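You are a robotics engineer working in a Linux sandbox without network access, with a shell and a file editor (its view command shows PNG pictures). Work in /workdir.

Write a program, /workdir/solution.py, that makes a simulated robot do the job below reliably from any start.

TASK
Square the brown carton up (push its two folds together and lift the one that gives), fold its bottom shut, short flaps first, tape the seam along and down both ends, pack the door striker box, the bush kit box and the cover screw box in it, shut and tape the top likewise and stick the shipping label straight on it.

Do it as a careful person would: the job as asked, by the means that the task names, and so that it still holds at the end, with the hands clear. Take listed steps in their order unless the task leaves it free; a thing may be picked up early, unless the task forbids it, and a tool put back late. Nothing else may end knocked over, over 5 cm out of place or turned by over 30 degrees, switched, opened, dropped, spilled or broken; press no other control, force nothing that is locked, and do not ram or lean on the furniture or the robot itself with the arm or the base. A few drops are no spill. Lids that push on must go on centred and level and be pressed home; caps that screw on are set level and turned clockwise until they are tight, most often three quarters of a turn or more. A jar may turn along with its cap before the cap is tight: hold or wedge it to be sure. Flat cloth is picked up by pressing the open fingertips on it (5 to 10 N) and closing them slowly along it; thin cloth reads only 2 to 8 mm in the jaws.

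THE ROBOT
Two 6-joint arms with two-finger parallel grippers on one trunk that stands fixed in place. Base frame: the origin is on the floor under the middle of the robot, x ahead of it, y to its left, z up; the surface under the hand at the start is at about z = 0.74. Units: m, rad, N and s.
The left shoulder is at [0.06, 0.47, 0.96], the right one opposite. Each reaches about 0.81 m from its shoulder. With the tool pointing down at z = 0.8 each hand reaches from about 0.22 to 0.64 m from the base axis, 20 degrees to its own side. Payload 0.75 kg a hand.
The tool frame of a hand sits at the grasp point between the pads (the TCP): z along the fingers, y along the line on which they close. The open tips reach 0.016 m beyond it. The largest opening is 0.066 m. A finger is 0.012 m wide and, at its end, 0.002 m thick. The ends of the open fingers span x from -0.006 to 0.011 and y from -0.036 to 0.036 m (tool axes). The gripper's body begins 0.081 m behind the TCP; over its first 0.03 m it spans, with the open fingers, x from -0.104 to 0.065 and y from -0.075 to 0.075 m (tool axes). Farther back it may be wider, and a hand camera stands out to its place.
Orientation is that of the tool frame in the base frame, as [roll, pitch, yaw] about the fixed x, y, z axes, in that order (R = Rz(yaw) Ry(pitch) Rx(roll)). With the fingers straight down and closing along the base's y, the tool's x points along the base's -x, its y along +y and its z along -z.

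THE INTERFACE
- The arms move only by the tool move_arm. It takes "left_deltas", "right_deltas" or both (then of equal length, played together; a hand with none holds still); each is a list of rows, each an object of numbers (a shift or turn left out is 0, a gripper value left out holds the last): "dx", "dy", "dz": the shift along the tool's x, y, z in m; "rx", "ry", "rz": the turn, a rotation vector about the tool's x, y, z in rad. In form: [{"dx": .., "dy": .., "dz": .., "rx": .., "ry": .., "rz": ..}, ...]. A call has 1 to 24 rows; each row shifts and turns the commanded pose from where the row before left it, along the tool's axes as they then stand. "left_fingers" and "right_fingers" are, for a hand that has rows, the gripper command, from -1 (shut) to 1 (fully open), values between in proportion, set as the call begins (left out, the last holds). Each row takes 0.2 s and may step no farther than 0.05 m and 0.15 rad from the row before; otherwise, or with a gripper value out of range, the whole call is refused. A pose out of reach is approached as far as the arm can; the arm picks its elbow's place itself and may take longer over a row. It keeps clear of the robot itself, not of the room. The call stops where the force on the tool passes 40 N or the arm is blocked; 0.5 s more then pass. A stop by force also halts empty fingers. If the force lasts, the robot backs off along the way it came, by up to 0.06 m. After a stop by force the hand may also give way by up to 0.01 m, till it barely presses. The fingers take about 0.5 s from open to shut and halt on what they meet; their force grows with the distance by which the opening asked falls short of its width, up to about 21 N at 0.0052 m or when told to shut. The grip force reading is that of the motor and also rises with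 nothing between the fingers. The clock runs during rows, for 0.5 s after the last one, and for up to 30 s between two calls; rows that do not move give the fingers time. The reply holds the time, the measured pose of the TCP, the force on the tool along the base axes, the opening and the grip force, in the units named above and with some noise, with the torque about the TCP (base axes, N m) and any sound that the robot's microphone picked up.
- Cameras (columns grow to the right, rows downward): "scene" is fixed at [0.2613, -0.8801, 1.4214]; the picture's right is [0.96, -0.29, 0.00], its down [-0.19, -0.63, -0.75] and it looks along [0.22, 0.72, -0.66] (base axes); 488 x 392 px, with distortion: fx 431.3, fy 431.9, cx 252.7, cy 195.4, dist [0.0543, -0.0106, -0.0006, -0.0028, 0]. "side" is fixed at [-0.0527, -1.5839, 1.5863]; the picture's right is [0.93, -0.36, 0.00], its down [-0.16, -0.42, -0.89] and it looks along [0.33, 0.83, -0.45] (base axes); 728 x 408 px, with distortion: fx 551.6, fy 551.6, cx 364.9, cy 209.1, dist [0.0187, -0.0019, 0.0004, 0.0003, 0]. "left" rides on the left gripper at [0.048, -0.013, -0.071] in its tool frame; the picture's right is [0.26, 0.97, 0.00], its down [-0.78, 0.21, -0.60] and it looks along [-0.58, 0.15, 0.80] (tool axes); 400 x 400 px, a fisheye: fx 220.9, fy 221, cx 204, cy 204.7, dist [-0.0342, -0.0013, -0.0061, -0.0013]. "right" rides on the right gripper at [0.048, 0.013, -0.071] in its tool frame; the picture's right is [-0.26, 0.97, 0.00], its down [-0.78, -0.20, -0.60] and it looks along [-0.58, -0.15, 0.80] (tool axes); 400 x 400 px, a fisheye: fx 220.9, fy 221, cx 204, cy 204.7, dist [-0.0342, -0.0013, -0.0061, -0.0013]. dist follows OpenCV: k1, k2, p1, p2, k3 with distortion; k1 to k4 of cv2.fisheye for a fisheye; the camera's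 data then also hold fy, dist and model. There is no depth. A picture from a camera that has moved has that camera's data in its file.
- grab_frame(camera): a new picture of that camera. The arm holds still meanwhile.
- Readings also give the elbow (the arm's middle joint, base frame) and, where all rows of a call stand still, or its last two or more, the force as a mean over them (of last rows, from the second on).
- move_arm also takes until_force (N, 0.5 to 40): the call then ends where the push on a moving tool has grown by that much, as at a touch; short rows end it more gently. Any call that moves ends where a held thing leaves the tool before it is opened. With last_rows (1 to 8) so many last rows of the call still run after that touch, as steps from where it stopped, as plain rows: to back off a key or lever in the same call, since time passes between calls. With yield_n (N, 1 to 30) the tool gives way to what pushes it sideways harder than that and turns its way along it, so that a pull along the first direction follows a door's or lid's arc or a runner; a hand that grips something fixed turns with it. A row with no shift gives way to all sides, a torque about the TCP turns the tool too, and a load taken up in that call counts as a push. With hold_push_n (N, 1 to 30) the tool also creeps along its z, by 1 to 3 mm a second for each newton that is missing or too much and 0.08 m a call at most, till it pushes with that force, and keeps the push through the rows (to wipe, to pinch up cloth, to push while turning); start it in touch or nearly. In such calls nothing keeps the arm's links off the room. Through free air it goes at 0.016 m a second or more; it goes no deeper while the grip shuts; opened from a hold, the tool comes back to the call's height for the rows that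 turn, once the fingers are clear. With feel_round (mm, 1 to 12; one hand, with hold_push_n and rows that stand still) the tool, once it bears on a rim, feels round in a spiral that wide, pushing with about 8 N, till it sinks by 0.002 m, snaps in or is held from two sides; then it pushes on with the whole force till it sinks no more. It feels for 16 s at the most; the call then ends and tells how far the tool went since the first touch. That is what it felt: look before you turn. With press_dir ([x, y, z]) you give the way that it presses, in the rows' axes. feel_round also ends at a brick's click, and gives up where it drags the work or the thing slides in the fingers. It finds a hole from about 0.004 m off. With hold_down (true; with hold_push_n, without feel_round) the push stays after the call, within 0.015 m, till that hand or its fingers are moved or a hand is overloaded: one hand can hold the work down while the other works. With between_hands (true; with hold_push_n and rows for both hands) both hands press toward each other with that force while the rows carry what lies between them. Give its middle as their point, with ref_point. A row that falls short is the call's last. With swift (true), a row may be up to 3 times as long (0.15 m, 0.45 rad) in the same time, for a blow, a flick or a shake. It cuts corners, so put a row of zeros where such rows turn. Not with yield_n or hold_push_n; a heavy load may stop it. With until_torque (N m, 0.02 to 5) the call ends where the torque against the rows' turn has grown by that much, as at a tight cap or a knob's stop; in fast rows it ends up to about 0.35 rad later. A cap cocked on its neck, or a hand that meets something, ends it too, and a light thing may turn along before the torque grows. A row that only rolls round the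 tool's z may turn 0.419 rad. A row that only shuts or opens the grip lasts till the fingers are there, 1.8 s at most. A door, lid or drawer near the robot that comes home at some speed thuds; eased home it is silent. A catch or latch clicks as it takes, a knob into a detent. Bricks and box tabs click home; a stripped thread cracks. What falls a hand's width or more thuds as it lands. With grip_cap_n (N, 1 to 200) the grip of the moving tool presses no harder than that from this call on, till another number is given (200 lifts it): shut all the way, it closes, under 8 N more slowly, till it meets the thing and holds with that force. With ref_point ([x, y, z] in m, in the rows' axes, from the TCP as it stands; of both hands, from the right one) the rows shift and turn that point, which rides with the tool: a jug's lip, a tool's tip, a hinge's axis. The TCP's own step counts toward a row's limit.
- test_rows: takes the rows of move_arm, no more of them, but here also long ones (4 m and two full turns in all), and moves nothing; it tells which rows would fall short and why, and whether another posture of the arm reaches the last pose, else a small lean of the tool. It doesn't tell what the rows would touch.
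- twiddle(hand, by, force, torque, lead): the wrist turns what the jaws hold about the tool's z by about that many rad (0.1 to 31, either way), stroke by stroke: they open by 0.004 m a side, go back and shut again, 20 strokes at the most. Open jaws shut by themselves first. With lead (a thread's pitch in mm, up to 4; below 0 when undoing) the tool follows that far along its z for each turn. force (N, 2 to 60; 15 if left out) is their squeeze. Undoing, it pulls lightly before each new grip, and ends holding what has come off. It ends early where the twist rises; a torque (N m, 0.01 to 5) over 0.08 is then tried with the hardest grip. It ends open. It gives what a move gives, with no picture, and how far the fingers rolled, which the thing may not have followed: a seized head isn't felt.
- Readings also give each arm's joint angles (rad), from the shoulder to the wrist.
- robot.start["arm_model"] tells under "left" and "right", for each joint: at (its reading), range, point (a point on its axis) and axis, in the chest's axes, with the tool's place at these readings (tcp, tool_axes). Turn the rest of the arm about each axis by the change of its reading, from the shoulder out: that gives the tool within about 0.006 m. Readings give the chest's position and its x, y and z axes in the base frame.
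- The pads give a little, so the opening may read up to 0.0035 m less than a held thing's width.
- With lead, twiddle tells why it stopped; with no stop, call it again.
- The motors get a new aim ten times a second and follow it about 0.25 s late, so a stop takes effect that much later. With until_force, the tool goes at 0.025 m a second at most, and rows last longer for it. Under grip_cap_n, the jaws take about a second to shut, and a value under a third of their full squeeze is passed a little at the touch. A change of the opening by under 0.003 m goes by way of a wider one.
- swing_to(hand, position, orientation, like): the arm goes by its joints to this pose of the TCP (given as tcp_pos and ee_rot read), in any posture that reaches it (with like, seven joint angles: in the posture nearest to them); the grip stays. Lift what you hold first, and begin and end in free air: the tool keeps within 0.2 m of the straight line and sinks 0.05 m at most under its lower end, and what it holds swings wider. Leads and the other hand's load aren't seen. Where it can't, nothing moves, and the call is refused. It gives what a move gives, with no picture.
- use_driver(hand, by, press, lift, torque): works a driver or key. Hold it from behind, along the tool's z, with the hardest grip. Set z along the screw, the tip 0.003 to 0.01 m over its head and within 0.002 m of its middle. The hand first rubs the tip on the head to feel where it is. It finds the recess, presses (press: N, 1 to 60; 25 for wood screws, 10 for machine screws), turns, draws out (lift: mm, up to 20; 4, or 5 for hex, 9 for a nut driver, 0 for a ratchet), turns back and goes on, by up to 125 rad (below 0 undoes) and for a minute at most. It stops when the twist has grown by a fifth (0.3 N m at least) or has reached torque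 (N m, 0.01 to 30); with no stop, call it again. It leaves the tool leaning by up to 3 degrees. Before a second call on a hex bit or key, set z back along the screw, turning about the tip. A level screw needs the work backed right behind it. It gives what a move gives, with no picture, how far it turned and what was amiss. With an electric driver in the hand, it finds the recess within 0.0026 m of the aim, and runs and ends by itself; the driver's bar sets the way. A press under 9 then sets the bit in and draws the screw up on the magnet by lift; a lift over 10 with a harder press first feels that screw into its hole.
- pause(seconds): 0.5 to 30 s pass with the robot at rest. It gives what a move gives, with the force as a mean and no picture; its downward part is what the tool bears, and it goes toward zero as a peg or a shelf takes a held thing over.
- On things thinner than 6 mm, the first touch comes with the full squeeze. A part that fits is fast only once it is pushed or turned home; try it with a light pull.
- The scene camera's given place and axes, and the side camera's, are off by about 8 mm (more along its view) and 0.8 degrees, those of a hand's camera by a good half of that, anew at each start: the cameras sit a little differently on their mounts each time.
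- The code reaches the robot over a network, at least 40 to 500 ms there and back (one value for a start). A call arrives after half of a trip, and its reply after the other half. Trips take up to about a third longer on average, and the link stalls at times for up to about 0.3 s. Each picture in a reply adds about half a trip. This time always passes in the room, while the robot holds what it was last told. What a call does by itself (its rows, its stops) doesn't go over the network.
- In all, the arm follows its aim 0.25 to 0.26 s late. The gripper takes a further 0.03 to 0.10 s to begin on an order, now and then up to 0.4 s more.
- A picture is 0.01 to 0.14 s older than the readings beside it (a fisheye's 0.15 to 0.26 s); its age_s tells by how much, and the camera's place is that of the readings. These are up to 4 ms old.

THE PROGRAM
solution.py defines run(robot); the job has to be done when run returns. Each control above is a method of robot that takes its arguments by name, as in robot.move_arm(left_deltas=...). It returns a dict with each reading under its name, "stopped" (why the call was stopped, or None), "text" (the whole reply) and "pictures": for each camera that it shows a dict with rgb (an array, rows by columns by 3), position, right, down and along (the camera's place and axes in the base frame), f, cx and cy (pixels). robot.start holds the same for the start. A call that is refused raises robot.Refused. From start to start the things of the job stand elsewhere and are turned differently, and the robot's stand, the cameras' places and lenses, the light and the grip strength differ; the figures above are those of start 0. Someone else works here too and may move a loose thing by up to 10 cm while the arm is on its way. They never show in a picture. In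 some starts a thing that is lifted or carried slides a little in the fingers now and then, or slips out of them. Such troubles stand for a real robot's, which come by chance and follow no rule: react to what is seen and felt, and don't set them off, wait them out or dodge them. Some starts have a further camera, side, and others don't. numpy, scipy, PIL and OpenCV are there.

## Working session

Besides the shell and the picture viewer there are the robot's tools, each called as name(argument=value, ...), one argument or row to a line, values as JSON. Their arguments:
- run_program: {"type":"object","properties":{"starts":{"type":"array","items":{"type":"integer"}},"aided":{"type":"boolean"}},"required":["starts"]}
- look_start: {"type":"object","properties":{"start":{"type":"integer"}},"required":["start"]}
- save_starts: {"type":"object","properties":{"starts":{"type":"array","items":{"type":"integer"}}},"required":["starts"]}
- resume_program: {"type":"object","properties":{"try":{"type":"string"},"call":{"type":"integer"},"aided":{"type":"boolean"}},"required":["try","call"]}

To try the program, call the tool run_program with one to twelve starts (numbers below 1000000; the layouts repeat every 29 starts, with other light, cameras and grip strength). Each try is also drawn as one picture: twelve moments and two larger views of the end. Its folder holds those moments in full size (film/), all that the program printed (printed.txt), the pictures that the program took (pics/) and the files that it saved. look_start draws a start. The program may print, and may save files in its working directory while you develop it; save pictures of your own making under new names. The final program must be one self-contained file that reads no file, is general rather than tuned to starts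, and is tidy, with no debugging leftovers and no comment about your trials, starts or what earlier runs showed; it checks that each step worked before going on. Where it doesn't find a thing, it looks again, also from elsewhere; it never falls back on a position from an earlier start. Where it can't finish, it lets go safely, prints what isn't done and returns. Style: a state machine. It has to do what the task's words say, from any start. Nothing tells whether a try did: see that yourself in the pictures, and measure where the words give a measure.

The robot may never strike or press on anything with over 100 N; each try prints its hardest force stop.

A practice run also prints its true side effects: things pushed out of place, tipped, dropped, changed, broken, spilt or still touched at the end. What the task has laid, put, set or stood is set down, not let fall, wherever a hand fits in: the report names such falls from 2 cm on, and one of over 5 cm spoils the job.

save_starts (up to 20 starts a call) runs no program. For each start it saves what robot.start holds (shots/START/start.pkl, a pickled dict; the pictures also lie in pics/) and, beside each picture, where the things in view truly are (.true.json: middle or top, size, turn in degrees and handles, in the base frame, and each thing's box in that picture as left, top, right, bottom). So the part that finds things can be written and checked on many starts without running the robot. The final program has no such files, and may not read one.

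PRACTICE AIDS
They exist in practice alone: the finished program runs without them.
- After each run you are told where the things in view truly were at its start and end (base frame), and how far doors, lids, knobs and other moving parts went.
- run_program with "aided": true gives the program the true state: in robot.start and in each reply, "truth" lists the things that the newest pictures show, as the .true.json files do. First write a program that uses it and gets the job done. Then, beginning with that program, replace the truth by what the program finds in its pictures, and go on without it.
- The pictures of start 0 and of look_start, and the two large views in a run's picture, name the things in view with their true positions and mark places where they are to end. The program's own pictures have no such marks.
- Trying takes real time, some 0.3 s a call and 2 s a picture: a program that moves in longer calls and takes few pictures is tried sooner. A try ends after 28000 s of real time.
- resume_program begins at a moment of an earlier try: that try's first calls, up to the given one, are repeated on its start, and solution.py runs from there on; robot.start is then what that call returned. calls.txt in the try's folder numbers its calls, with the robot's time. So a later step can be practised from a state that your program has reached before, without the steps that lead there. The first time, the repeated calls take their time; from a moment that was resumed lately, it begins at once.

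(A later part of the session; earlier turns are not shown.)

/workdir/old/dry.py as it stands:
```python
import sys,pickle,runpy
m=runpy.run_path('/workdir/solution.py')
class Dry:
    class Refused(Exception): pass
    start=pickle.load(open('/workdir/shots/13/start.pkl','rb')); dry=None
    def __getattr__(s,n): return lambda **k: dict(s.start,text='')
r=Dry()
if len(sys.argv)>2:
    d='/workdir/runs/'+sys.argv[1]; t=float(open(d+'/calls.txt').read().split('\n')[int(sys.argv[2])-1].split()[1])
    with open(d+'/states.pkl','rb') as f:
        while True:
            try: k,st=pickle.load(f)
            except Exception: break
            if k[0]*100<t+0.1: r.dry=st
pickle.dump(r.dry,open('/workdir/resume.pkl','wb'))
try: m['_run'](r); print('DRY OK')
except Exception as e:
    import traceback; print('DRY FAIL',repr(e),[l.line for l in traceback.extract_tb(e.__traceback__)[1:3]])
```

```bash
cd /workdir && sed -n 1,370p src/i_job.py
```

```text
# ---------------------------------------------------------------- the job

SLOTS = dict(zip(BOXES, (-0.063, 0.062, 0.0)))
SHUT = (90, 90, 90, 90)


class Job(Lookout):
    """The state machine. Each state checks its own result and returns the next state, or raises Trouble."""

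    def __init__(self, robot):
        super().__init__(robot)
        self.both = self.left, self.right
        self.packed, self.visits, self.setbacks = [], Counter(), Counter()
        self.packing_place = self.gun_home = self.gun_grip = self.tipping_place = self.label_grip = self.box_in_hand = None

    @property
    def top(self):
        return self.places[CARTON] + Z * (self.middle + UPRIGHT)

    def each(self, path, *args):
        return {hand: path(hand, *args) for hand in self.both}

    def cost(self, paths, touching=(), gap=OPEN):
        return sum(self.entry(hand, poses, touching, gap)[1] for hand, poses in paths.items())

    @contextmanager
    def supposing(self, changes):
        """Lets a plan be made for a room in which some things stand elsewhere."""
        room, self.room = self.room, Room({**self.room, **changes})
        try:
            yield
        finally:
            self.room = room

    # ------------------------------------------------------------ getting ready

    def survey(self):
        self.choose_rest(View(self.robot.start['pictures']['scene']))
        self.room['unseen'] = [Block(on_bench(0.6, 0, 0), (0.72, 3, 0.08)), Block(on_bench(0.85, -0.2, 0), (0.4, 0.8, 0.24))]
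        self.grip({hand: OPEN for hand in self.both})
        self.search(FLAT_CARTON, spot_flat)
        self.learn_arms()
        views = [self.picture(camera) for camera in self.fixed]
        for camera, view in zip(self.fixed, views):
            view.pose = self.mounts[camera] = mounting(view, self.places[FLAT_CARTON])
        for name in ('leaflet', GUN, 'label', *BOXES):
            self.search(name, self.spotter(name), views)
        self.margin = 0.025
        for name in (GUN, 'label', *BOXES):
            self.sight(name)
        del self.room['unseen']
        self.packing_place = self.choose_packing_place()
        return self.make_room

    def choose_packing_place(self):
        def cost(place):
            if self.room.space(bulk(CARTON, place)[0]) < 0.02:
                return np.inf
            total = self.cost(self.each(turning_over, STATION, place, self.turning_height(place))) \
                + self.cost(self.each(shifting, place, STATION, UPRIGHT, 0))
            for name, y in SLOTS.items():
                down = slot(place, self.sizes[name], packing_grips(self.sizes[name])[0], y)
                total += self.cost({self.left: [down + Z * 0.2, down]}) + 100 * max(0, self.left.stretch(down + Z * 0.2) - 0.95)
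            return total + 30 * place.apart(STATION)[0] + 3 * place.apart(STATION)[1]

        with self.supposing({name: [] for name in (FLAT_CARTON, *BOXES)}):
            return min((on_bench(x, y, h) for x in (0.34, 0.37) for y in (-0.06, -0.03, 0) for h in turns(-30, 1, 15)), key=cost)

    def turning_height(self, place):
        swept = Block(place @ Pose(X * 0.03), (0.24, 0.26, 0.1))
        return 0.165 if self.room.space(swept, but=[CARTON, FLAT_CARTON]) > 0 else 0.23

    def squaring(self, hand, place):
        ready = lying_hold(hand, place, 2, out=0.012)
        return [ready + Z * 0.06, ready, *(lying_hold(hand, place, a) for a in (2, 30, 72)), *standing_up(hand, place, STANDING)]

    def can_square(self, place, space):
        with self.supposing({name: [] for name in (FLAT_CARTON, *BOXES)}):
            return abs(place.yaw + np.pi / 2) < 16 * DEG and 0.345 < place.p[0] < 0.47 \
                and self.room.space(bulk(FLAT_CARTON, place)[0]) > space and self.cost(self.each(self.squaring, place), ['bench'], 0) < 16

    def choose_squaring_place(self):
        """The place nearest to the flat carton's own where it can be squared up."""
        now = self.places[FLAT_CARTON]
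        if self.can_square(now, 0.008) and self.can_square(now - Y * 0.005, 0):
            return now
        options = [on_bench(x, y, yaw) for x in (0.38, 0.41, 0.44) for y in np.arange(-0.22, -0.02, 0.015) for yaw in turns(-100, -79, 10)]
        options.sort(key=lambda place: place.apart(now)[0] + 0.1 * place.apart(now)[1] + 0.25 * abs(place.yaw + np.pi / 2))
        for slack, place in product((0.015, 0.005), options):
            if all(self.can_square(place + d * slack, 0.015) for d in (-Y, X, Y * 0.5)):
                return place
        raise Trouble('there is no room to square the carton up')

    def sliding_way(self, start, goal):
        """Places by which the flat carton slides to a goal past the things that stay."""
        centre = Pose(X * HALF_WIDE)
        far, turn = (start @ centre).apart(goal @ centre)
        way, count = [start], int(max(far / 0.02, turn / (8 * DEG))) + 1
        for left in range(count, 1, -1):
            wish = (way[-1] @ centre).toward(goal @ centre, 1 / left) @ centre.inv
            way.append(max((wish + vec(x, y, 0) for x, y in product((-0.02, -0.01, 0, 0.01, 0.02), repeat=2)),
                           key=lambda place: 5 * min(self.room.space(bulk(FLAT_CARTON, place)[0], [FLAT_CARTON, *BOXES]), 0.015)
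                           + 5 * min((place @ centre).p[0], 0.36) - place.apart(wish)[0]))
        return way + [goal]

    def make_room(self):
        """Takes the boxes out of the way of the carton and the hands, then slides the flat carton into place."""
        start, goal = self.places[FLAT_CARTON], self.choose_squaring_place()
        way = self.sliding_way(start, goal)
        zone = [bulk(FLAT_CARTON, place)[0].footprint() for place in way] + [Block(STATION, (0.2, 0.33, 0.1)).footprint()]
        zone += [Block(STATION.toward(self.packing_place, s), (0.2, 0.29, 0.1)).footprint() for s in (0.5, 1)]
        zone += [self.shape(hand, hand.solve(lying_hold(hand, goal, a, out=0.012)), 0) for hand in self.both for a in (2, 72)]
        zone = np.vstack(zone)
        in_the_way = [name for name in BOXES if self.room[name][0].distance(zone) < 0.008]
        if self.park(in_the_way + [name for name in self.awkward_boxes() if name not in in_the_way], zone):
            return self.make_room
        if in_the_way:
            raise Trouble(f'the {in_the_way[0]} cannot be put aside')
        if goal is start:
            return self.square_up
        self.slide(way[:9] if len(way) > 11 else way)
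        return self.make_room

    def best_grip(self, hand, name, place, grips):
        """The grip that suits a box at a place best: (cost, grip)."""
        def cost(grip):
            path = [place @ grip + Z * 0.06, place @ grip]
            return self.cost({hand: path}, ['bench', name], self.jaws(name)) + 60 * max(0, hand.stretch(path[0]) - 0.95) \
                + 10 * abs(grip.R[0, 1]) + 40 * abs(grip(TIP)[0]) + 2 * grip.R[2, 2]

        if self.room['label'][1].distance(Block(place, self.sizes[name]).footprint()) < 0.004:
            return np.inf, None
        return min(((cost(grip), grip) for grip in grips(self.sizes[name])), key=first)

    def jaws(self, name):
        return min(OPEN, self.sizes[name][1] + 0.022)

    def packable(self, name, place, gone=()):
        with self.supposing({**{n: [] for n in (FLAT_CARTON, name, *gone)}, CARTON: [Block(self.packing_place, (0.18, 0.25, 0.18))]}):
            return self.best_grip(self.left, name, place, packing_grips)[0] < 2.5

    def awkward_boxes(self):
        """The boxes that the left hand could not pack from where they stand, in whatever order."""
        gone = list(self.packed)
        for name in (*BOXES, *BOXES):
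            if name not in gone and self.packable(name, self.places[name], gone):
                gone.append(name)
        return [name for name in BOXES if name not in gone]

    def parking_places(self, name, zone):
        def space(place):
            block = Block(place, self.sizes[name] + (0, 0.02, 0))
            ground = block.footprint()
            return min(block.distance(zone), self.room.space(block, [name]), ground[:, 0].min() - 0.235, 0.42 - ground[:, 1].max())

        options = [on_bench(x, y, yaw) for x in np.arange(0.3, 0.59, 0.02) for y in np.arange(0.1, 0.37, 0.02) for yaw in turns(-90, 1, 45)]
        spaces = [(space(place), place) for place in options]
        for room, place in sorted(spaces, key=lambda s: s[1].apart(self.places[name])[0] - 10 * min(s[0], 0.04)):
            if room > 0.015 and self.packable(name, place, BOXES):
                yield place

    def passing_places(self, name, _zone):
        """Free places that both hands reach, on the bench or on the flat carton."""
        flat = self.places[FLAT_CARTON]
        for y, x in product(np.arange(0.06, -0.21, -0.02), (0.36, 0.32, 0.4, 0.44, 0.52)):
            place = on_bench(x, y, -20 * DEG)
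            if max(norm(place.p - hand.shoulder) for hand in self.both) > 0.72 or y < self.places[name].p[1]:
                continue
            if self.room.space(Block(place, self.sizes[name]), [name]) > 0.025:
                yield place
            elif flat and (np.abs(flat.inv(place.p) - X * HALF_WIDE) < (0.155, 0.095, 1)).all():
                yield place + Z * 0.011

    def park(self, names, zone):
        """Moves one of some boxes to a better place; False if none can be moved.
        One that only the right hand reaches is passed over first, one that is hemmed in is drawn free."""
        hemmed_in = list(names)
        for hand, places in ((self.left, self.parking_places), (self.right, self.passing_places)):
            plans = [(*self.best_grip(hand, name, self.places[name], fetching_grips), name) for name in hemmed_in]
            for _, grip, name in sorted((plan for plan in plans if plan[0] < np.inf), key=first):
                hemmed_in.remove(name)
                held = aligned(grip)
                for goal in (place @ Pose(R=rz(turn)) for place in places(name, zone) for turn in (0, np.pi)):
                    if self.cost({hand: [goal @ held + Z * 0.07, goal @ held]}, ['bench', FLAT_CARTON, name], self.jaws(name)) < 3:
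                        self.pick(hand, name, lambda size: [grip])
                        self.set_down(hand, name, goal, held)
                        return True
        return any(self.draw_free(name) for name in hemmed_in)

    def set_down(self, hand, name, goal, grip):
        self.enter({hand: [goal @ grip + Z * 0.07, goal @ grip]}, ['bench', FLAT_CARTON])
        self.go({hand: [goal @ grip + Z * 0.015, (goal @ grip).pushing(-2 * Z)]}, 0.08)
        self.release(hand, self.jaws(name))
        self.note(name, goal)
        self.go({hand: goal @ grip + Z * 0.06})

    def draw_free(self, name):
        """Drags a box by its top to where there is more room; False if it cannot be done."""
        place, size, plans = self.sight(name), self.sizes[name], []
        for hand, pull, heading, dip in product(self.both, range(0, 360, 45), range(-60, 61, 30), (45, 65)):
            shift = rz(place.yaw + pull * DEG) @ X * 0.04
            spaces = [min(self.room.space(Block(place + shift * s, size), [name]), 0.04) for s in (0, 0.5, 1)]
            if spaces[0] - 0.002 < spaces[1] and spaces[0] + 0.005 < spaces[2]:
                path = dragging([place(0, 0, size[2]), place(0, 0, size[2]) + shift], [heading] * 2, dip, 5)
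                plans.append((self.cost({hand: path}, [name], 0.02) - 200 * spaces[2], hand, path))
        cost, hand, path = min(plans, key=first, default=(np.inf, None, None))
        if cost < np.inf:
            self.enter({hand: path}, [name], {hand: 0.02})
            self.go({hand: path[1:]}, 0.04)
            self.grip({hand: OPEN})
            self.sight(name)
        return cost < np.inf

    def pick(self, hand, name, grips):
        """Takes a box after a last look from close by, and returns the hand's pose in the box's frame."""
        for _ in range(5):
            place = self.places[name]
            cost, grip = self.best_grip(hand, name, place, grips)
            if cost == np.inf:
                raise Trouble(f'the {name} cannot be gripped where it is')
            self.enter({hand: [place @ grip + Z * 0.06, place @ grip]}, ['bench', name], {hand: OPEN})
            if not self.measure(name, [self.picture(hand.side)]):
                self.sight(name)
            elif (np.array(self.places[name].apart(place)) < (0.008, 0.1)).all():
                break
        else:
            raise Trouble(f'the {name} does not keep its place')
        place, size = self.places[name], self.sizes[name]
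        self.go({hand: place @ grip + Z * 0.03}, grips={hand: self.jaws(name)})
        self.settle(hand)
        self.go({hand: place @ grip}, 0.06)
        self.grip({hand: 0})
        if abs(hand.gap - size[1] + 0.001) > 0.005:
            raise Trouble(f'the fingers missed the {name}')
        grip = aligned(grip)
        ends = [vec(s * (size[0] - size[1]) / 2, 0, size[2] / 2) for s in (-1, 1)]
        hand.carry(balls(grip.inv, rod(*ends, size[1] * 0.55, 3)), (0.15, grip.inv(0, 0, 0)))
        self.room[name], self.box_in_hand = [], (hand, name, place, grip)
        self.go({hand: hand.aim + Z * 0.06})
        return grip

    def release(self, hand, gap):
        hand.push, self.box_in_hand = np.zeros(3), None
        hand.carry()
        self.grip({hand: gap})

    def slide(self, way):
        """Slides the flat carton under two pressing hands; where only one reaches it, that draws it nearer."""
        middle, touching = vec(HALF_WIDE, 0, 0.01), ['bench', FLAT_CARTON]

        def plan(places, spots):
            total, paths = 0, {}
            for hand, spot in spots.items():
                points = [place(middle + spot) for place in places]
                options = (dragging(points, map(hand.heading, points), dip, 9) for dip in (70, 60, 50, 40, 30))
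                cost, paths[hand] = min(((self.cost({hand: p}, touching, 0.02) + 100 * max(0.93, *map(hand.stretch, p)), p)
                                         for p in options), key=first)
                total += cost
            return total, paths, places[-1]

        def plans():
            for places in (way, way[:len(way) // 2 + 1]):
                spots = [vec(u, v, 0) for u in (-0.15, -0.1, 0, 0.1, 0.15) for v in (-0.09, -0.03, 0.03, 0.09) if np.hypot(u, v) > 0.1]
                spots.sort(key=lambda s: max(0.68, *(norm(p(middle + s) - self.left.shoulder) for p in places)) + 0.1 * abs(s[1]))
                yield from (plan(places, {self.left: spot, self.right: -0.7 * spot}) for spot in spots[:3])
            nearer = way[0] + unit(STATION.p - way[0](HALF_WIDE, 0, 0)) * 0.05
            yield plan([way[0], nearer], {self.nearest_hand(way[0](middle)): 0})

        for cost, paths, end in plans():
            if cost < np.inf:
                break
        else:
            raise Trouble('the flat carton is out of reach')
        self.enter(paths, touching, {hand: 0.02 for hand in paths})
        self.go({hand: path[1:] for hand, path in paths.items()}, 0.07)
        self.note(FLAT_CARTON, end)
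        self.grip({hand: OPEN for hand in paths})
        self.sight(FLAT_CARTON)

    # ------------------------------------------------------------ squaring up

    def held_opening(self):
        """How far the carton is open, in degrees, from the distance between the fingers in its two folds."""
        half = norm(self.left.at(TIP) - self.right.at(TIP)) / 2 - 0.0015
        return np.arccos(np.clip((half ** 2 - HALF_LONG ** 2 - HALF_WIDE ** 2) / (2 * HALF_LONG * HALF_WIDE), -1, 1)) / DEG

    def push_folds(self, place, offset):
        """Pushes the two folds together and lifts the one that gives; False if the carton stays flat.
        It gives only where the fingers bear level with the creases, so they first feel for the bench."""
        def holds(*args, **more):
            return {hand: lying_hold(hand, place, *args, **more) + Z * lift[hand] for hand in self.both}

        lift = {hand: BENCH + 0.001 - lying_hold(hand, place, 2)(TIP)[2] for hand in self.both}
        self.go({hand: [pose + Z * 0.006, pose.pushing(-5 * Z)] for hand, pose in holds(2, out=0.012).items()}, 0.06)
        lift = {hand: hand.at(TIP)[2] - BENCH - 0.002 for hand in self.both}
        lift[self.right] += offset
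        level = holds(2)[self.right](TIP)[2]
        for _ in range(4):
            self.go(holds(2, out=0.008), 0.05)
            self.go(holds(2, 3), 0.03)
            miss = self.right.at(TIP)[2] - level
            if abs(miss) < 0.0007:
                break
            lift[self.right] -= 0.8 * miss
        self.go({hand: [holds(2, force)[hand] for force in (8, 14, 19)] for hand in self.both})
        for opening, force in SQUARING:
            self.go(holds(opening, force), 0.05)
            if opening == 30 and self.held_opening() < 22:
                self.go({hand: [holds(2, 12)[hand], holds(2, 3)[hand], holds(2, out=0.012)[hand]] for hand in self.both}, 0.05)
                return False
        return True

    def square_up(self):
        place = self.places[FLAT_CARTON]
        with self.supposing({FLAT_CARTON: []}):
            self.enter(self.each(self.squaring, place), ['bench'], {hand: 0 for hand in self.both})
        if not self.measure(FLAT_CARTON, [self.picture(camera) for camera in (LEFT, RIGHT, 'scene')]):
            self.sight(FLAT_CARTON)
        if self.places[FLAT_CARTON].apart(place)[0] > 0.008:
            return self.make_room
        place = self.places[FLAT_CARTON]
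        if not self.push_folds(place, (0.0005, 0.002, -0.001, 0.0012, -0.002)[self.setbacks['square_up'] % 5]):
            raise Trouble('the carton stays flat')
        self.note(FLAT_CARTON, None)
        self.go(self.each(standing_up, place, STANDING), 0.08)
        self.middle = BOTTOM_UP
        self.note(CARTON, STANDING)
        return self.break_creases

    def break_creases(self):
        """Bends the walls on past square, so far that they spring back to it."""
        asked = 90
        while self.held_opening() < 124 and asked < 155:
            asked += min(15, 128 - self.held_opening())
            self.go(self.each(standing_hold, STANDING, asked, 3), 0.04)
        self.wait(3)
        self.go({hand: [standing_hold(hand, STANDING, a) for a in (120, 105, 90)] + [standing_hold(hand, STANDING, 90, out=0.035)]
                 for hand in self.both}, 0.04)
        self.go({hand: hand.aim + Z * 0.04 for hand in self.both}, grips={hand: OPEN for hand in self.both})
        self.opening = np.pi / 2
        return self.set_at_station

    def set_at_station(self):
        for _ in range(3):
            place = self.sight_carton((0, 0, 0, 0))
            if (np.array(place.apart(STATION)) < (0.012, 4 * DEG)).all():
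                return self.fold_short_flaps
            self.clamp_along(self.each(shifting, place, STATION, self.middle, 10 if self.packed else 6), STATION)
        raise Trouble('the carton does not come to stand where it can be taped')

    def clamp_along(self, paths, end):
        with self.supposing({CARTON: []}):
            goals = self.entries(paths)
        self.grip({hand: OPEN for hand in self.both})
        self.travel(goals)
        self.go({hand: path[1] for hand, path in paths.items()})
        self.settle(*self.both)
        self.go({hand: path[2:] for hand, path in paths.items()}, 0.055)
        self.note(CARTON, end)

    # ------------------------------------------------------------ folding shut

    def fold_short_flaps(self):
        """Both at once, and far down, so that they stay nearly level."""
        top = self.top
        paths = {hand: [short_flap(hand, top, 0, 0.035)] + [short_flap(hand, top, a) for a in (*range(0, 121, 15), 133)]
                 for hand in self.both}
        self.grip({hand: 0 for hand in self.both})
```

```bash
cd /workdir && sed -n 371,710p src/i_job.py
```

```text
        with self.supposing({CARTON: []}):
            goals = self.entries(paths)
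        self.travel(goals)
        self.go({hand: path[1:] for hand, path in paths.items()}, 0.07)
        self.wait(10)
        self.snap()  # DEV
        self.go({hand: path[-2:4:-1] + [path[5] + Z * 0.07 - top.R @ Y * hand.sign * 0.08] for hand, path in paths.items()}, 0.08)
        self.grip({hand: OPEN for hand in self.both})
        self.sight_carton((0, 82, 0, 82))
        return self.fold_long_flaps

    def fold_long_flaps(self):
        top, left, right = self.top, self.left, self.right
        self.grip({left: 0.04, right: OPEN})
        with self.supposing({CARTON: []}):
            goals = self.entries({right: [wedge(top, 0.12), wedge(top, 0)], left: pinching(left, top)})
        self.travel(goals)
        self.go({left: pinching(left, top)[1:3], right: [wedge(top, 0.06), wedge(top, 0.025)]}, 0.1)
        self.settle(left, right)
        self.take_flap(left)
        self.snap()  # DEV
        self.go({right: wedge(top, -0.018)}, 0.05)
        self.go({left: [pinch(left, top, a).pushing(-3 * Z) for a in (15, 30, 45, 55)]}, 0.08)
        self.snap()  # DEV
        self.go({right: wedge(top, 0.12)}, 0.1, {right: 0.04})
        self.go({left: [pinch(left, top, a).pushing(-3 * Z) for a in (70, 80)]}, 0.08)
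        with self.supposing({CARTON: []}):
            goals = self.entries({right: pinching(right, top)})
        self.travel(goals)
        self.go({right: pinching(right, top)[1:3]}, 0.1)
        self.settle(right)
        self.take_flap(right)
        angles = (15, 30, 45, 60, 70, 80)
        self.go({right: [pinch(right, top, a).pushing(-Z) for a in angles],
                 left: [pinch(left, top, 80).pushing(-3 * Z * (1 - a / 80)) for a in angles]}, 0.08)
        self.wait(4)
        self.snap()  # DEV
        self.go({left: [pinch(left, top, a) for a in (68, 55)]}, 0.1)
        self.grip({left: 0.02})
        self.go({left: [pinch(left, top, 48, 0.05), pinch(left, top, 48, 0.06) + Z * 0.05]}, 0.1)
        self.flaps = vec(45, 85, 80, 85) * DEG
        self.note(CARTON, self.places[CARTON])
        self.enter({left: [seam_hold(top, 35, 0.03) + Z * 0.03, seam_hold(top, 90), side_hold(top)]}, [CARTON], {left: OPEN})
        self.go({left: seam_hold(top, 35, 0.03)})
        self.go({left: [seam_hold(top, a, 0, force) for a, force in ((45, 0), (60, 3), (75, 5), (80, 5))]}, 0.05)
        self.snap()  # DEV
        self.grip({right: 0.008})
        self.go({right: pinch(right, top, 78, 0.06)}, 0.1)
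        self.go({left: seam_hold(top, 90, 0, 15), right: pinch(right, top, 78, 0.1) + Z * 0.05}, 0.06)
        self.flaps = np.full(4, np.pi / 2)
        self.sight_carton((85, 90, 85, 90))
        return self.take_gun

    def take_flap(self, hand):
        self.grip({hand: 0})

    # ------------------------------------------------------------ taping

    def roller(self, y, z, tilt, push=(0, 0, 0)):
        return (gun_on_seam(self.top, y, z, tilt) @ self.gun_grip).pushing(self.top.R @ push)

    def roller_at(self):
        return self.top.inv(self.right.at(self.right.bears_at))

    @contextmanager
    def level_wrist(self):
        """Keeps the right forearm from rolling while the wrist passes through straight."""
        self.right.stride[3] = 0.01
        try:
            yield
        finally:
            self.right.stride[3] = self.right.stride[0]

    def choose_tipping_place(self):
        """Where the lying gun can be rolled onto its roll by bending the wrist alone."""
        def cost(option):
            heading, far, lying = option
            with self.level_wrist():
                effort = self.cost({self.right: [tipped(lying, a) @ GUN_GRIP for a in range(0, 91, 15)]}, ['bench', GUN], 0.02)
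            space = self.room.distance(balls(lying, GUN_BALLS), ['bench', GUN])
            return effort + abs(heading + 15) / 10 + 30 * abs(far - 0.53) + 500 * max(0, 0.015 - space)

        foot = vec(*self.right.foot(self.right.shoulder)[:2], BENCH + GUN_HEIGHT + GUN_GRIP.p[2])
        return min(((heading, far, put(GUN_GRIP.p, foot + rz(heading * DEG) @ X * far, rz((heading + 92) * DEG)))
                    for heading in (-25, -15, -5) for far in (0.47, 0.5, 0.53)), key=cost)[2]

    def take_gun(self):
        right = self.right
        self.grip({right: OPEN})
        for _ in range(5):
            place = self.places[GUN]
            grasp = (place + Z * GUN_HEIGHT) @ GUN_GRIP
            self.travel({right: self.gun_posture(grasp + Z * 0.09)})
            if not self.measure(GUN, [self.picture(RIGHT)]):
                self.sight(GUN)
            elif self.places[GUN].apart(place)[0] < 0.01:
                break
        else:
            raise Trouble('the tape gun does not keep its place')
        self.gun_home = self.places[GUN] + Z * GUN_HEIGHT
        self.tipping_place = lying = self.choose_tipping_place()
        grasp = self.gun_home @ GUN_GRIP
        self.go({right: [grasp + Z * 0.06, grasp]}, 0.08, {right: 0.05})
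        self.settle(right)
        self.grip({right: 0})
        if abs(right.gap - 0.02) > 0.005:
            raise Trouble('the fingers missed the tape gun')
        self.gun_grip = GUN_GRIP + (self.gun_home.inv(right.at.p) - GUN_GRIP.p) * (1, 0, 1)
        self.room[GUN] = []
        self.bear_gun(False)
        self.go({right: [put(HUB, self.gun_home(HUB), lying.R) @ self.gun_grip, lying @ self.gun_grip]}, 0.08)
        with self.level_wrist():
            self.go({right: [tipped(lying, a) @ self.gun_grip for a in range(10, 91, 10)]}, 0.08)
        self.bear_gun(True)
        self.go({right: right.aim + Z * 0.03}, 0.06)
        return self.tape_seam

    def gun_posture(self, pose):
        for turn in turns(0, 41, 4):
            for q in self.right.solutions(Pose(pose.p, rz(turn) @ pose.R)):
                if q[4] > 0 and q[5] > 0:
                    return q
        raise Trouble('the tape gun is out of reach')

    def bear_gun(self, lifted):
        inward = self.gun_grip.inv
        load = (0.65, inward(0.01, 0, 0)) if lifted else (0.2, np.zeros(3))
        self.right.carry(balls(inward, GUN_BALLS), load, inward(ROLLER if lifted else HUB))

    def tape_seam(self):
        """One strip: up the near end, along the seam and down the far end. The edges are rounded without pressure."""
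        left, right, roller, wall = self.left, self.right, self.roller, OUTER_LONG + 0.0115
        self.go({right: [roller(y, -0.04, 45) for y in (-0.19, -0.15, -wall)]}, 0.07)
        self.heard = ''
        for force in (4, 6, 8, 10, 12, 14):
            self.go({right: roller(-wall, -0.04, 45, (0, force, 0))}, 0.04)
            if 'rip' in self.heard:
                break
        else:
            raise Trouble('the tape does not take on the carton')
        self.go({right: roller(-wall, 0, 45, (0, force, 3))}, 0.03)
        self.go({right: roller(-wall, 0.022, 35)}, 0.07)
        for y in (-0.101, -0.094, -0.087):
            self.go({right: [roller(-0.11, 0.024, 12), roller(y, 0.02, 12), roller(y, 0.012, 12, (0, 2, -10))]}, 0.04)
            print('   land', self.roller_at().round(4))  # DEV
            if self.roller_at()[1] > -OUTER_LONG + 0.002:
                break
        self.go({right: roller(0, 0.012, 12, (0, 2, -10))}, 0.04)
        print('   mid', self.roller_at().round(4))  # DEV
        self.go({left: left.aim.pushing((0, 0, 0)) + Z * 0.02}, 0.05)
        self.go({left: side_hold(self.top) + Z * 0.02}, 0.1, {left: 0.003})
        self.go({left: side_hold(self.top).pushing(-14 * Z)}, 0.05)
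        self.go({right: roller(0.103, 0.012, 0, (0, 1, -10))}, 0.04)
        print('   end', self.roller_at().round(4))  # DEV
        self.go({right: [roller(0.103, 0.014, -5), roller(0.108, 0.016, FAR_WALL_TILT)]}, 0.06)
        self.go({right: [roller(wall + 0.003, z, FAR_WALL_TILT) for z in (0.012, -0.01)]}, 0.03)
        self.settle(right)
        print('   round', self.roller_at().round(4))  # DEV
        for z, force in ((-0.01, 6), (-0.012, 10), (-0.03, 10), (-0.048, 10)):
            self.go({right: roller(wall, z, FAR_WALL_TILT, (0, -force, 0))}, 0.03)
            print('   far', self.roller_at().round(4))  # DEV
        self.snap()  # DEV
        early = 'snap' in self.heard  # DEV
        for y, tilt, force in ((wall, -38, 5), (wall + 0.005, -33, 8), (0.15, -35, 0), (0.18, -35, 0), (0.22, -35, 0)):
            if 'snap' not in self.heard:
                self.go({right: roller(y, -0.046, tilt, (0, -force, 0))}, 0.05)
        self.go({right: [roller(0.15, -0.04, -35), roller(0.15, 0.04, -15), roller(-0.2, 0.04, 45)]}, 0.1)
        self.go({left: left.aim.pushing((0, 0, 0)) + Z * 0.05}, 0.06)
        print('early', early, self.heard)  # DEV
        return self.put_gun_back

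    def put_gun_back(self):
        right, lying, grip = self.right, self.tipping_place, self.gun_grip
        self.go({right: [tipped(lying, 90) @ grip + Z * 0.03, tipped(lying, 90) @ grip]}, 0.08)
        self.bear_gun(False)
        with self.level_wrist():
            self.go({right: [tipped(lying, a) @ grip for a in range(80, -1, -10)]}, 0.08)
        self.go({right: [put(HUB, self.gun_home(HUB), lying.R) @ grip, self.gun_home @ grip]}, 0.08)
        self.release(right, 0.05)
        self.note(GUN, self.gun_home - Z * GUN_HEIGHT)
        self.go({right: right.aim + Z * 0.09}, grips={right: OPEN})
        self.grip({self.left: OPEN})
        self.sight_carton(SHUT)
        return self.make_room_for_label if self.packed else self.turn_over

    # ------------------------------------------------------------ packing

    def turn_over(self):
        end = self.packing_place
        self.clamp_along(self.each(turning_over, self.places[CARTON], end, self.turning_height(end)), end)
        self.middle, self.opening = UPRIGHT, np.pi - self.opening
        return self.pack

    def pack(self):
        left, carton = self.left, self.sight_carton((0, 0, 0, 0))
        self.travel({self.right: self.rest[self.right]})
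        waiting = [name for name in BOXES if name not in self.packed]
        cost, name = min(((max(self.best_grip(left, name, self.places[name], packing_grips)[0], 2.5), name) for name in waiting), key=first)
        if cost > 6:
            if not self.park(waiting, Block(carton, (0.2, 0.29, 0.1)).footprint()):
                raise Trouble(f'the {name} cannot be taken from where it is')
            return self.pack
        grip = self.pick(left, name, packing_grips)
        down = slot(carton, self.sizes[name], grip, SLOTS[name])
        with self.supposing({CARTON: []}):
            goals = self.entries({left: [down + Z * 0.2, down]}, ['bench'])
        self.travel(goals)
        self.settle(left)
        self.go({left: down + Z * 0.04}, 0.08)
        self.move({left: down}, 0.03)
        self.snap('left', 'scene')  # DEV
        self.release(left, min(OPEN, self.sizes[name][1] + 0.012))
        self.packed.append(name)
        self.go({left: [down + Z * 0.03, down + Z * 0.2]}, 0.08)
        return self.set_at_station if len(self.packed) == len(BOXES) else self.pack

    # ------------------------------------------------------------ labelling

    def label_plan(self, place):
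        """The best way to label a carton that stands at a place: (cost, grip, the left hand's way to peel the label)."""
        top, plans = place + Z * 2 * UPRIGHT, []
        with self.supposing({CARTON: bulk(CARTON, place, self.height)}):
            for skew, roll in product((-30, -45, -60, -72), (90, -90)):
                grip = label_grip(skew, roll)
                cost = self.cost({self.left: laying(top, grip)}, [CARTON], 0) + abs(skew + 45) / 30
                for tilt in (20, 30, 40):
                    path = peeling(self.places['label'], grip, tilt)
                    plans.append((cost + self.cost({self.left: path}, ['label'], 0.03) + tilt / 10 - 2, grip, path))
        return min(plans, key=first)

    def make_room_for_label(self):
        now = self.places[CARTON]
        if self.label_plan(now)[0] > 4:
            others = [STATION + vec(x, y, 0) for x, y in ((-0.03, -0.03), (-0.04, -0.08), (-0.02, -0.13), (0.04, -0.08))]
            place = min([now] + [p for p in others if self.room.space(bulk(CARTON, p)[0], [CARTON]) > 0.04],
                        key=lambda p: self.label_plan(p)[0] + 30 * p.apart(now)[0])
            if place is not now:
                self.clamp_along(self.each(shifting, now, place, self.middle, 10), place)
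                self.sight_carton(SHUT)
        return self.take_label

    def take_label(self):
        left = self.left
        self.sight('label')
        _, self.label_grip, path = self.label_plan(self.places[CARTON])
        self.enter({left: path}, ['label'], {left: 0.03})
        self.go({left: path[1]})
        self.settle(left)
        self.go({left: path[2]}, 0.04)
        self.grip({left: 0})
        self.go({left: path[3:]}, 0.04)
        left.carry(balls(self.label_grip.inv, np.c_[np.vstack(drooping_label_faces(Pose(), 0.02)), np.zeros(16)]))
        return self.lay_label

    def lay_label(self):
        """Measures how the label hangs in the fingers, lays it on the carton and hands it over to the right hand."""
        left, right, top = self.left, self.right, self.top
        self.enter({left: laying(top, self.label_grip), right: watching(top)}, [CARTON], {right: OPEN})
        view, held = self.picture(RIGHT), left.at @ self.label_grip.inv

        def slip(v):
            return put(LABEL_END, LABEL_END + v[:3], rz(v[3]))

        fit = Fit([view], 'white', lambda v: drooping_label_faces(held @ slip(v) @ Pose(R=rx(v[4])), v[5]),
                  (0, 0, 0, 0, 0, 0.018), (0.008, 0.008, 0.002, 0.15, 0.05, 0.008))
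        print('   label', fit.share, fit.counts, fit.values.round(4))  # DEV
        if fit.share < 0.5:
            raise Trouble('the label is not in the fingers')
        path = laying(top, slip(fit.values * (1, 1, 0, 1, 0, 0)).inv @ self.label_grip)
        self.go({left: path[1]}, 0.05)
        self.settle(left)
        self.go({left: path[2]}, 0.03)
        self.go({right: pat(top, 0.04, 0.03)}, grips={right: 0.036})
        self.go({right: [pat(top, 0.04, 0, 5), pat(top, 0.04, 0.012), pat(top, 0.02, 0.012), pat(top, 0.02, 0, 5)]}, 0.05)
        self.release(left, 0.008)
        self.go({left: path[3]}, 0.03)
        self.go({left: path[4]})
        return self.press_label

    def press_label(self):
        top = self.top
        for x in np.linspace(0.045, -0.045, 10):
            self.go({self.right: [self.right.aim.pushing((0, 0, 0)) + Z * 0.01, pat(top, x, 0.01), pat(top, x, 0, 6), pat(top, x, 0, 6)]}, 0.06)
        self.go({self.right: [pat(top, -0.045, 0.03), watching(top)[0]]}, grips={self.right: OPEN})
        seat = label_seat(top) - Z * FEEDER[2]
        fit, place = fit_place([self.picture(RIGHT)], 'white', label_faces, seat)
        print('   stuck', fit.share, place.apart(seat), self.robot.T.get('shipping label'))  # DEV
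        if fit.share < 0.6 or place.apart(seat)[1] > 6 * DEG:
            raise Trouble('the label does not lie flat and straight')
        self.stand_back()
        return None

    # ------------------------------------------------------------ the machine

    def let_go(self):
        """Puts a box back that is still held, and takes the hands off the work."""
        if self.box_in_hand and self.box_in_hand[0].gap > 0.02:
            self.set_down(*self.box_in_hand)
        for hand in self.both:
            self.release(hand, max(hand.gap, 0.02))
            self.move({hand: hand.aim @ Pose(-Z * 0.03) + Z * 0.02}, 0.05)
        self.grip({hand: OPEN for hand in self.both})

    def recover(self):
        self.let_go()
        for name in BOXES:
            if name in self.room and not self.room[name] and name not in self.packed:
                self.sight(name)
        if self.failed in (self.make_room, self.square_up) and self.places[FLAT_CARTON]:
            self.sight(FLAT_CARTON)
            return self.make_room
        return self.failed if self.failed in (self.survey, self.pack) else None

    def run(self):
        state = self.survey
        while state:
            state = self.step(state)

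    def step(self, state):
        name = state.__name__
        self.visits[name] += 1
        if self.visits[name] > 16 or self.setbacks[name] > 4:
            return None
        try:
            return state()
        except Trouble as trouble:
            print(f'{name}: {trouble}')
            self.trouble()  # DEV
            self.setbacks[name] += 1
            if state != self.recover:
                self.failed = state
            return self.recover if self.failed in (self.survey, self.make_room, self.square_up, self.pack) else None


def run(robot):
    Job(robot).run()
```

```bash
cd /workdir && export OMP_NUM_THREADS=1 OPENBLAS_NUM_THREADS=1 && cat src/plan_view.py src/lab.py dry.py src/why.py pv.py; nproc; free -g
```

```text
exec(open('/workdir/dry.py').read().split("def one")[0])
def topview(j,room=None,k=260,extra=()):
    im=np.full((int(0.78*k),int(1.25*k),3),255,np.uint8)
    P=lambda p:np.int32(np.c_[(0.5-p[:,1])*k,(0.93-p[:,0])*k])
    col={FLAT_CARTON:(200,150,80),CARTON:(150,100,0),GUN:(255,120,0),'label':(60,60,60),'leaflet':(180,180,180),'door striker box':(0,0,255),'bush kit box':(255,0,0),'cover screw box':(0,160,0)}
    for n,bl in (room or j.room).items():
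        for b in bl:
            if n in col: cv2.fillPoly(im,[P(b.frame(sheet((0,0,0),X*b.half[0],Y*b.half[1])))],col[n])
    cv2.polylines(im,[P(STATION(sheet((0,0,0),X*.078,Y*.113)))],1,(0,0,0)); cv2.polylines(im,[P(np.array([(.22,.42),(.22,-.75)]))],1,(0,0,0))
    for e in extra: cv2.polylines(im,[P(e)],1,(255,0,255))
    cv2.putText(im,str(j.n),(2,14),0,.5,(0,0,0)); im[:,-1]=0; im[-1]=0
    return im
if __name__=='__main__':
    ims=[]
    for n in range(29):
        j=Dry(n)
        for k in ('leaflet',*j.true): j.note(k,j.true[k])
        ims.append(topview(j,k=200))
    show(ims,5)
# offline helper: everything in one namespace
import pickle,glob,json,sys,os,types
from PIL import Image
for _f in sorted(glob.glob('/workdir/src/[a-z]_*.py')): exec(compile(open(_f).read(),_f,'exec'))
np.set_printoptions(linewidth=200,suppress=True)
_m=types.ModuleType('devpose'); _m.Pose=Pose; sys.modules['devpose']=_m
def views(run,cams=None):
    out=[]
    for l in pickle.load(open(sorted(glob.glob('/workdir/runs/'+(run.replace('_','_start') if '_' in run and 'start' not in run else run+'*')))[0]+'/log.pkl','rb')):
        if l['kind']!='pic' or (cams and l['cam'] not in cams): continue
        hs={}
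        for k in HANDS:
            if 'q' in l: h=Arm(k); h.set_errors(l['errors'][k]); h.q=l['q'][k]; h.gap=l['gap'][k]
            else: h=Hand(k,l['r'])
            hs[k]=h
        v=View(l['pic'],hs.get(l['cam']),np.vstack([arm_shape(h,h.q,h.gap) for h in hs.values()])); v.hands=hs; v.truth={t['name']:t for t in l.get('truth') or []}; v.cam=l['cam']; v.n=l.get('n'); v.pose=Pose(*l['mount']) if 'mount' in l else v.pose; v.log=l; out.append(v)
    return out
def show(ims,cols,scale=1):
    ims=[cv2.resize(i if i.ndim==3 else np.dstack([i]*3),None,fx=scale,fy=scale,interpolation=cv2.INTER_AREA if scale<1 else cv2.INTER_CUBIC) for i in map(lambda i:np.clip(i,0,255).astype(np.uint8),ims)]
    H=max(i.shape[0] for i in ims); W=max(i.shape[1] for i in ims); M=np.zeros((H*-(-len(ims)//cols),W*cols,3),np.uint8)
    for n,i in enumerate(ims): M[n//cols*H:n//cols*H+i.shape[0],n%cols*W:n%cols*W+i.shape[1]]=i
    Image.fromarray(M).save('/workdir/v/m.png')
tip=vec(0,0,0.016); G=0.066
def gunR(h,n,phi):
    gz=-vec(np.cos(h*DEG),np.sin(h*DEG),0); t=-np.cross(gz,n)
    return axes(gz,x=np.cos(phi*DEG)*n+np.sin(phi*DEG)*t)
GH=Pose((-0.052,-0.017,-0.005),aim(0,56,0))
GUNS=np.vstack([rod((-0.14,-0.017,0),(-0.04,-0.017,0),0.019,5),[(0.031+0.026*np.cos(a),0.008+0.026*np.sin(a),0,0.031) for a in np.arange(8)*np.pi/4],[(0.1,-0.03,0,0.03),(0.135,-0.043,0.012,0.018),(0.135,-0.043,-0.012,0.018)]])
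GC=Pose((-0.056,-0.017,-0.009),aim(180,90,0))
def wd(a,p): return norm(p.p-p.R[:,2]*HAND-a.shoulder)
def flap(out,hinge,a,r,off=0.002):
    a=a*DEG; return hinge+r*(Z*np.cos(a)-out*np.sin(a))+off*(out*np.cos(a)+Z*np.sin(a))
def trace(arm,poses,point=tip):
    q,c=arm.entry(poses,point=point)
    if q is None: return None
    Q=[q]; lean=0
    for a,b in zip(poses,poses[1:]):
        n=int(max(a.apart(b)[0]/0.02,a.apart(b)[1]/0.1))+1
        for k in range(n):
            p=a.toward(b,(k+1)/n); q=arm.follow(p,q,point)
            if q is None: return None
            lean=max(lean,arm.true_pose(q).apart(p)[1])
        Q.append(q)
    return np.array(Q),lean/DEG
import time
TR=pickle.load(open('/workdir/truth.pkl','rb'))
def shot(s,cam='scene'):
    st=pickle.load(open(f'/workdir/shots/{s}/start.pkl','rb')); hs={h:Hand(h,st) for h in HANDS}
    if cam not in st['pictures']: return None
    return View(st['pictures'][cam],hs.get(cam),np.vstack([arm_shape(h,h.q,h.gap) for h in hs.values()]))
def draw(v,faces,im=None,col=(0,255,0),k=1):
    if im is None: im=cv2.resize(v.rgb,None,fx=k,fy=k,interpolation=cv2.INTER_CUBIC)
    w,n=outline(v,faces)
    for a in v.project(w@np.vstack(faces)): x,y=np.round((a+0.5)*k-0.5).astype(int); im[y,x]=col
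    return im
def perr(p,t,period=np.pi,off=0):
    if p is None: return 'NONE'
    return '%d,%d,%d'%(*((p.p[:2]-t['centre'][:2])*1e3).round(),round(wrap(p.yaw-(t['yaw']+off)*DEG,period)/DEG))
# kinematic dry run of the whole job on layouts: python3 dry.py 0 1 2 ... (-v)
exec(open('/workdir/src/lab.py').read())
import traceback; V='-v' in sys.argv; sys.argv=[a for a in sys.argv if a!='-v']
class Fake:
    class Refused(Exception): pass
GUNFIX={0:(0.484,-0.57),5:(0.484,-0.55),17:(0.484,-0.42),19:(0.484,-0.46),23:(0.484,-0.5),27:(0.484,-0.616),15:(0.43,-0.555)}
class Dry(Job):
    def __init__(s,n):
        r=Fake(); r.start=pickle.load(open(f'/workdir/shots/{n}/start.pkl','rb')); super().__init__(r); s.n=n; s.notes=[]; s.rows=0; s.state=''
        T=TR[n]; P=lambda t,o=0: on_bench(*t['centre'][:2],(t['yaw']+o)*DEG); v=shot(n)
        s.true={k:P(T[k]) for k in BOXES}; s.true.update({FLAT_CARTON:P(T['brown carton']),'label':P(T['shipping label'],90),'leaflet':spot_leaflet(v) or on_bench(0.78,-0.2,0)})
        s.true[GUN]=on_bench(*GUNFIX[n],10*DEG) if n in GUNFIX else spot_gun(v)
        for h in s.both: h.set_errors(np.random.default_rng(n).normal(size=16)*ARM_SPREAD*0.8)
    def warn(s,t):
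        t=s.state[:12]+':'+t
        if t not in s.notes: s.notes.append(t)
    def tracks(s,paths,speed):
        tr=super().tracks(paths,speed)
        for h,p in paths.items():
            p=p[-1] if isinstance(p,list) else p; lean=h.true_pose(tr[h][-1][0]).apart(p)[1]/DEG
            if lean>6: s.warn('%s lean%d'%(h.side[0],lean//3*3))
        return tr
    def play(s,tracks,grips=None,**o):
        s.heard='rip'
        for h,g in (grips or {}).items(): h.gap=g if g>0 else s.expect
        n=len(next(iter(tracks.values()))); s.rows+=n+3
        for i in range(n):
            for h,t in tracks.items(): h.command(*t[i]); h.q=h.goal.copy()
            if i%2==0:
                for h in tracks:
                    sh=s.shape(h)[PAST_ELBOW]
                    for k in ('stand','walls','label','leaflet',GUN):
                        if not(k==GUN and 'gun' in s.state or k=='label' and 'label' in s.state) and any(b.distance(sh)<-0.002 for b in s.room.get(k,[])): s.warn(h.side[0]+' hits '+k+(str(h.at.p.round(2))+str(np.argmin([min(b.distance(x[None]) for b in s.room[k]) for x in sh])) if V else ''))
                if between(s.shape(s.left),s.shape(s.right))<-0.005: s.warn('arms'+(str([h.q.round(1) for h in s.both]) if V else ''))
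        return True
    def swing(s,h,q,splits=2): h.command(q); h.q=q.copy(); s.rows+=12; return True
    def wait(s,t): s.rows+=t*5
    def settle(s,*h): pass
    def snap(s,*h): pass
    def clamp_along(s,p,e):
        if 'label' in s.state: s.notes.append('shift'+str(e.p[:2].round(2)))
        super().clamp_along(p,e)
    def picture(s,c): s.rows+=4; s.pics+=1; return types.SimpleNamespace()
    pics=0; expect=0
    def search(s,name,spot,first=()): s.note(name,s.true[name])
    def measure(s,name,views): s.expect=s.sizes[name][1] if name in BOXES else 0.02 if name==GUN else 0; return True
    def measure_carton(s,v,l): s.expect=0; return True
    def learn_arms(s):
        global calibrate
        calibrate=lambda v,p,r:(types.SimpleNamespace(shares=np.ones(9)),p); super().learn_arms()
    def pick(s,h,name,g):
        if s.state=='make_room':
            s.notes.append('park-'+h.side[0]+name[0])
            if sum(n[:4]=='park' for n in s.notes)>7: raise Exception('endless parking')
        return super().pick(h,name,g)
    def draw_free(s,name):
        s.notes.append('draw-'+name[0]); s.drawn=name; r=super().draw_free(name); s.drawn=None; return r
    drawn=None
    def go(s,paths,*a,**k):
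        super().go(paths,*a,**k)
        if s.drawn: p,=paths.values(); s.note(s.drawn,s.places[s.drawn]+(p[-1].p-p[0].p)*(1,1,0))
    def slide(s,w): s.notes.append('slide%d'%len(w)); super().slide(w)
    def step(s,state): s.state=state.__name__; return state()
Fit=lambda v,c,b,g,s:types.SimpleNamespace(share=1,counts=0,values=np.array(g,float)); fit_place=lambda v,c,f,p:(types.SimpleNamespace(share=1),p); Fake.T={}; _p=print
def print(*a,**k):
    if 'flush' in k or __name__!='__main__' or 'dry.py' not in sys.argv[0]: _p(*a,**k)
mounting=lambda v,p:None; right_way_round=lambda v,p:p
def one(n):
    t=time.time(); j=Dry(n); e='OK'
    try: j.run()
    except Exception as x: e='FAIL %s %r %s'%(j.state,x,[l.line[:70] for l in traceback.extract_tb(x.__traceback__) if 'i_job' in l.filename][-1:])
    return '%d %s %s t%d p%d cpu%d'%(n,e,', '.join(j.notes),j.rows/5,j.pics,time.time()-t)
if __name__=='__main__':
    from multiprocessing import Pool
    for l in Pool(2).imap(one,[int(a) for a in sys.argv[1:]] or range(29)): print(l,flush=True)
exec(open('/workdir/dry.py').read().split("def one")[0])
def why(j,hand,poses,touching=(),gap=None):
    print(hand.side,'stretch',np.round([hand.stretch(p) for p in poses],2))
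    for first in hand.solutions(poses[0]):
        q=first; print(' first',first.round(2))
        for i,(a,b) in enumerate(zip(poses,poses[1:])):
            r=hand.rehearse(q,[a,b],hand.bears_at)
            if r is None: print('  ',i,'FAIL'); break
            q=r[0][-1]; sh=j.shape(hand,q,gap)
            near={k:round(min(b.distance(sh[PAST_ELBOW]) for b in v),3) for k,v in j.room.items() if v and min(b.distance(sh[PAST_ELBOW]) for b in v)<0.02}
            print('  ',i,q.round(2),'lean%.0f'%(r[1]/DEG),'room%.3f'%min(j.clearance(hand,x,None,touching,gap) for x in r[0]),near)
#!/usr/bin/env python3
# pv.py RUN COLS SCALE n[:x0,y0,x1,y1] ... | a-b | state[:cam] : shows logged pictures by call number
import sys,glob,pickle,numpy as np,cv2,re
from PIL import Image
r=sys.argv[1]; d,=glob.glob(f'/workdir/runs/{r.replace("_","_start")}'+('' if '_' in r else '_*')); L=pickle.load(open(d+'/log.pkl','rb')); ims=[]; k=float(sys.argv[3])
for a in sys.argv[4:]:
    a,_,c=a.partition(':')
    if re.match(r'\d',a): lo,hi=map(int,(a.split('-')*2)[:2]); S=[l for l in L if lo<=l['n']<=hi]
    else: S=[l for l in L if l['state']==a]
    if c.isalpha(): S=[l for l in S if l['cam']==c]; c=''
    for l in S:
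        im=l['pic']['rgb']
        if c: x0,y0,x1,y1=map(int,c.split(',')); im=im[y0:y1,x0:x1]
        z=k*400/im.shape[1]; im=cv2.resize(np.ascontiguousarray(im),None,fx=z,fy=z,interpolation=cv2.INTER_CUBIC if z>1 else cv2.INTER_AREA)
        cv2.putText(im,f"{l['n']} {l['cam']}",(2,12),0,0.45,(255,255,0)); ims.append(im)
cols=min(int(sys.argv[2]),len(ims)); H=max(i.shape[0] for i in ims); W=max(i.shape[1] for i in ims); M=np.zeros((H*-(-len(ims)//cols),W*cols,3),np.uint8)
for n,i in enumerate(ims): M[n//cols*H:n//cols*H+i.shape[0],n%cols*W:n%cols*W+i.shape[1]]=i
Image.fromarray(M).save('/workdir/v/m.png')
1
               total        used        free      shared  buff/cache   available
Mem:               3           0           3           0           0           3
Swap:              0           0           0
```

```bash
cd /workdir && export OMP_NUM_THREADS=1 OPENBLAS_NUM_THREADS=1 && time python3 src/plan_view.py
```

```text
real	0m8.754s
user	0m8.401s
sys	0m0.248s
```

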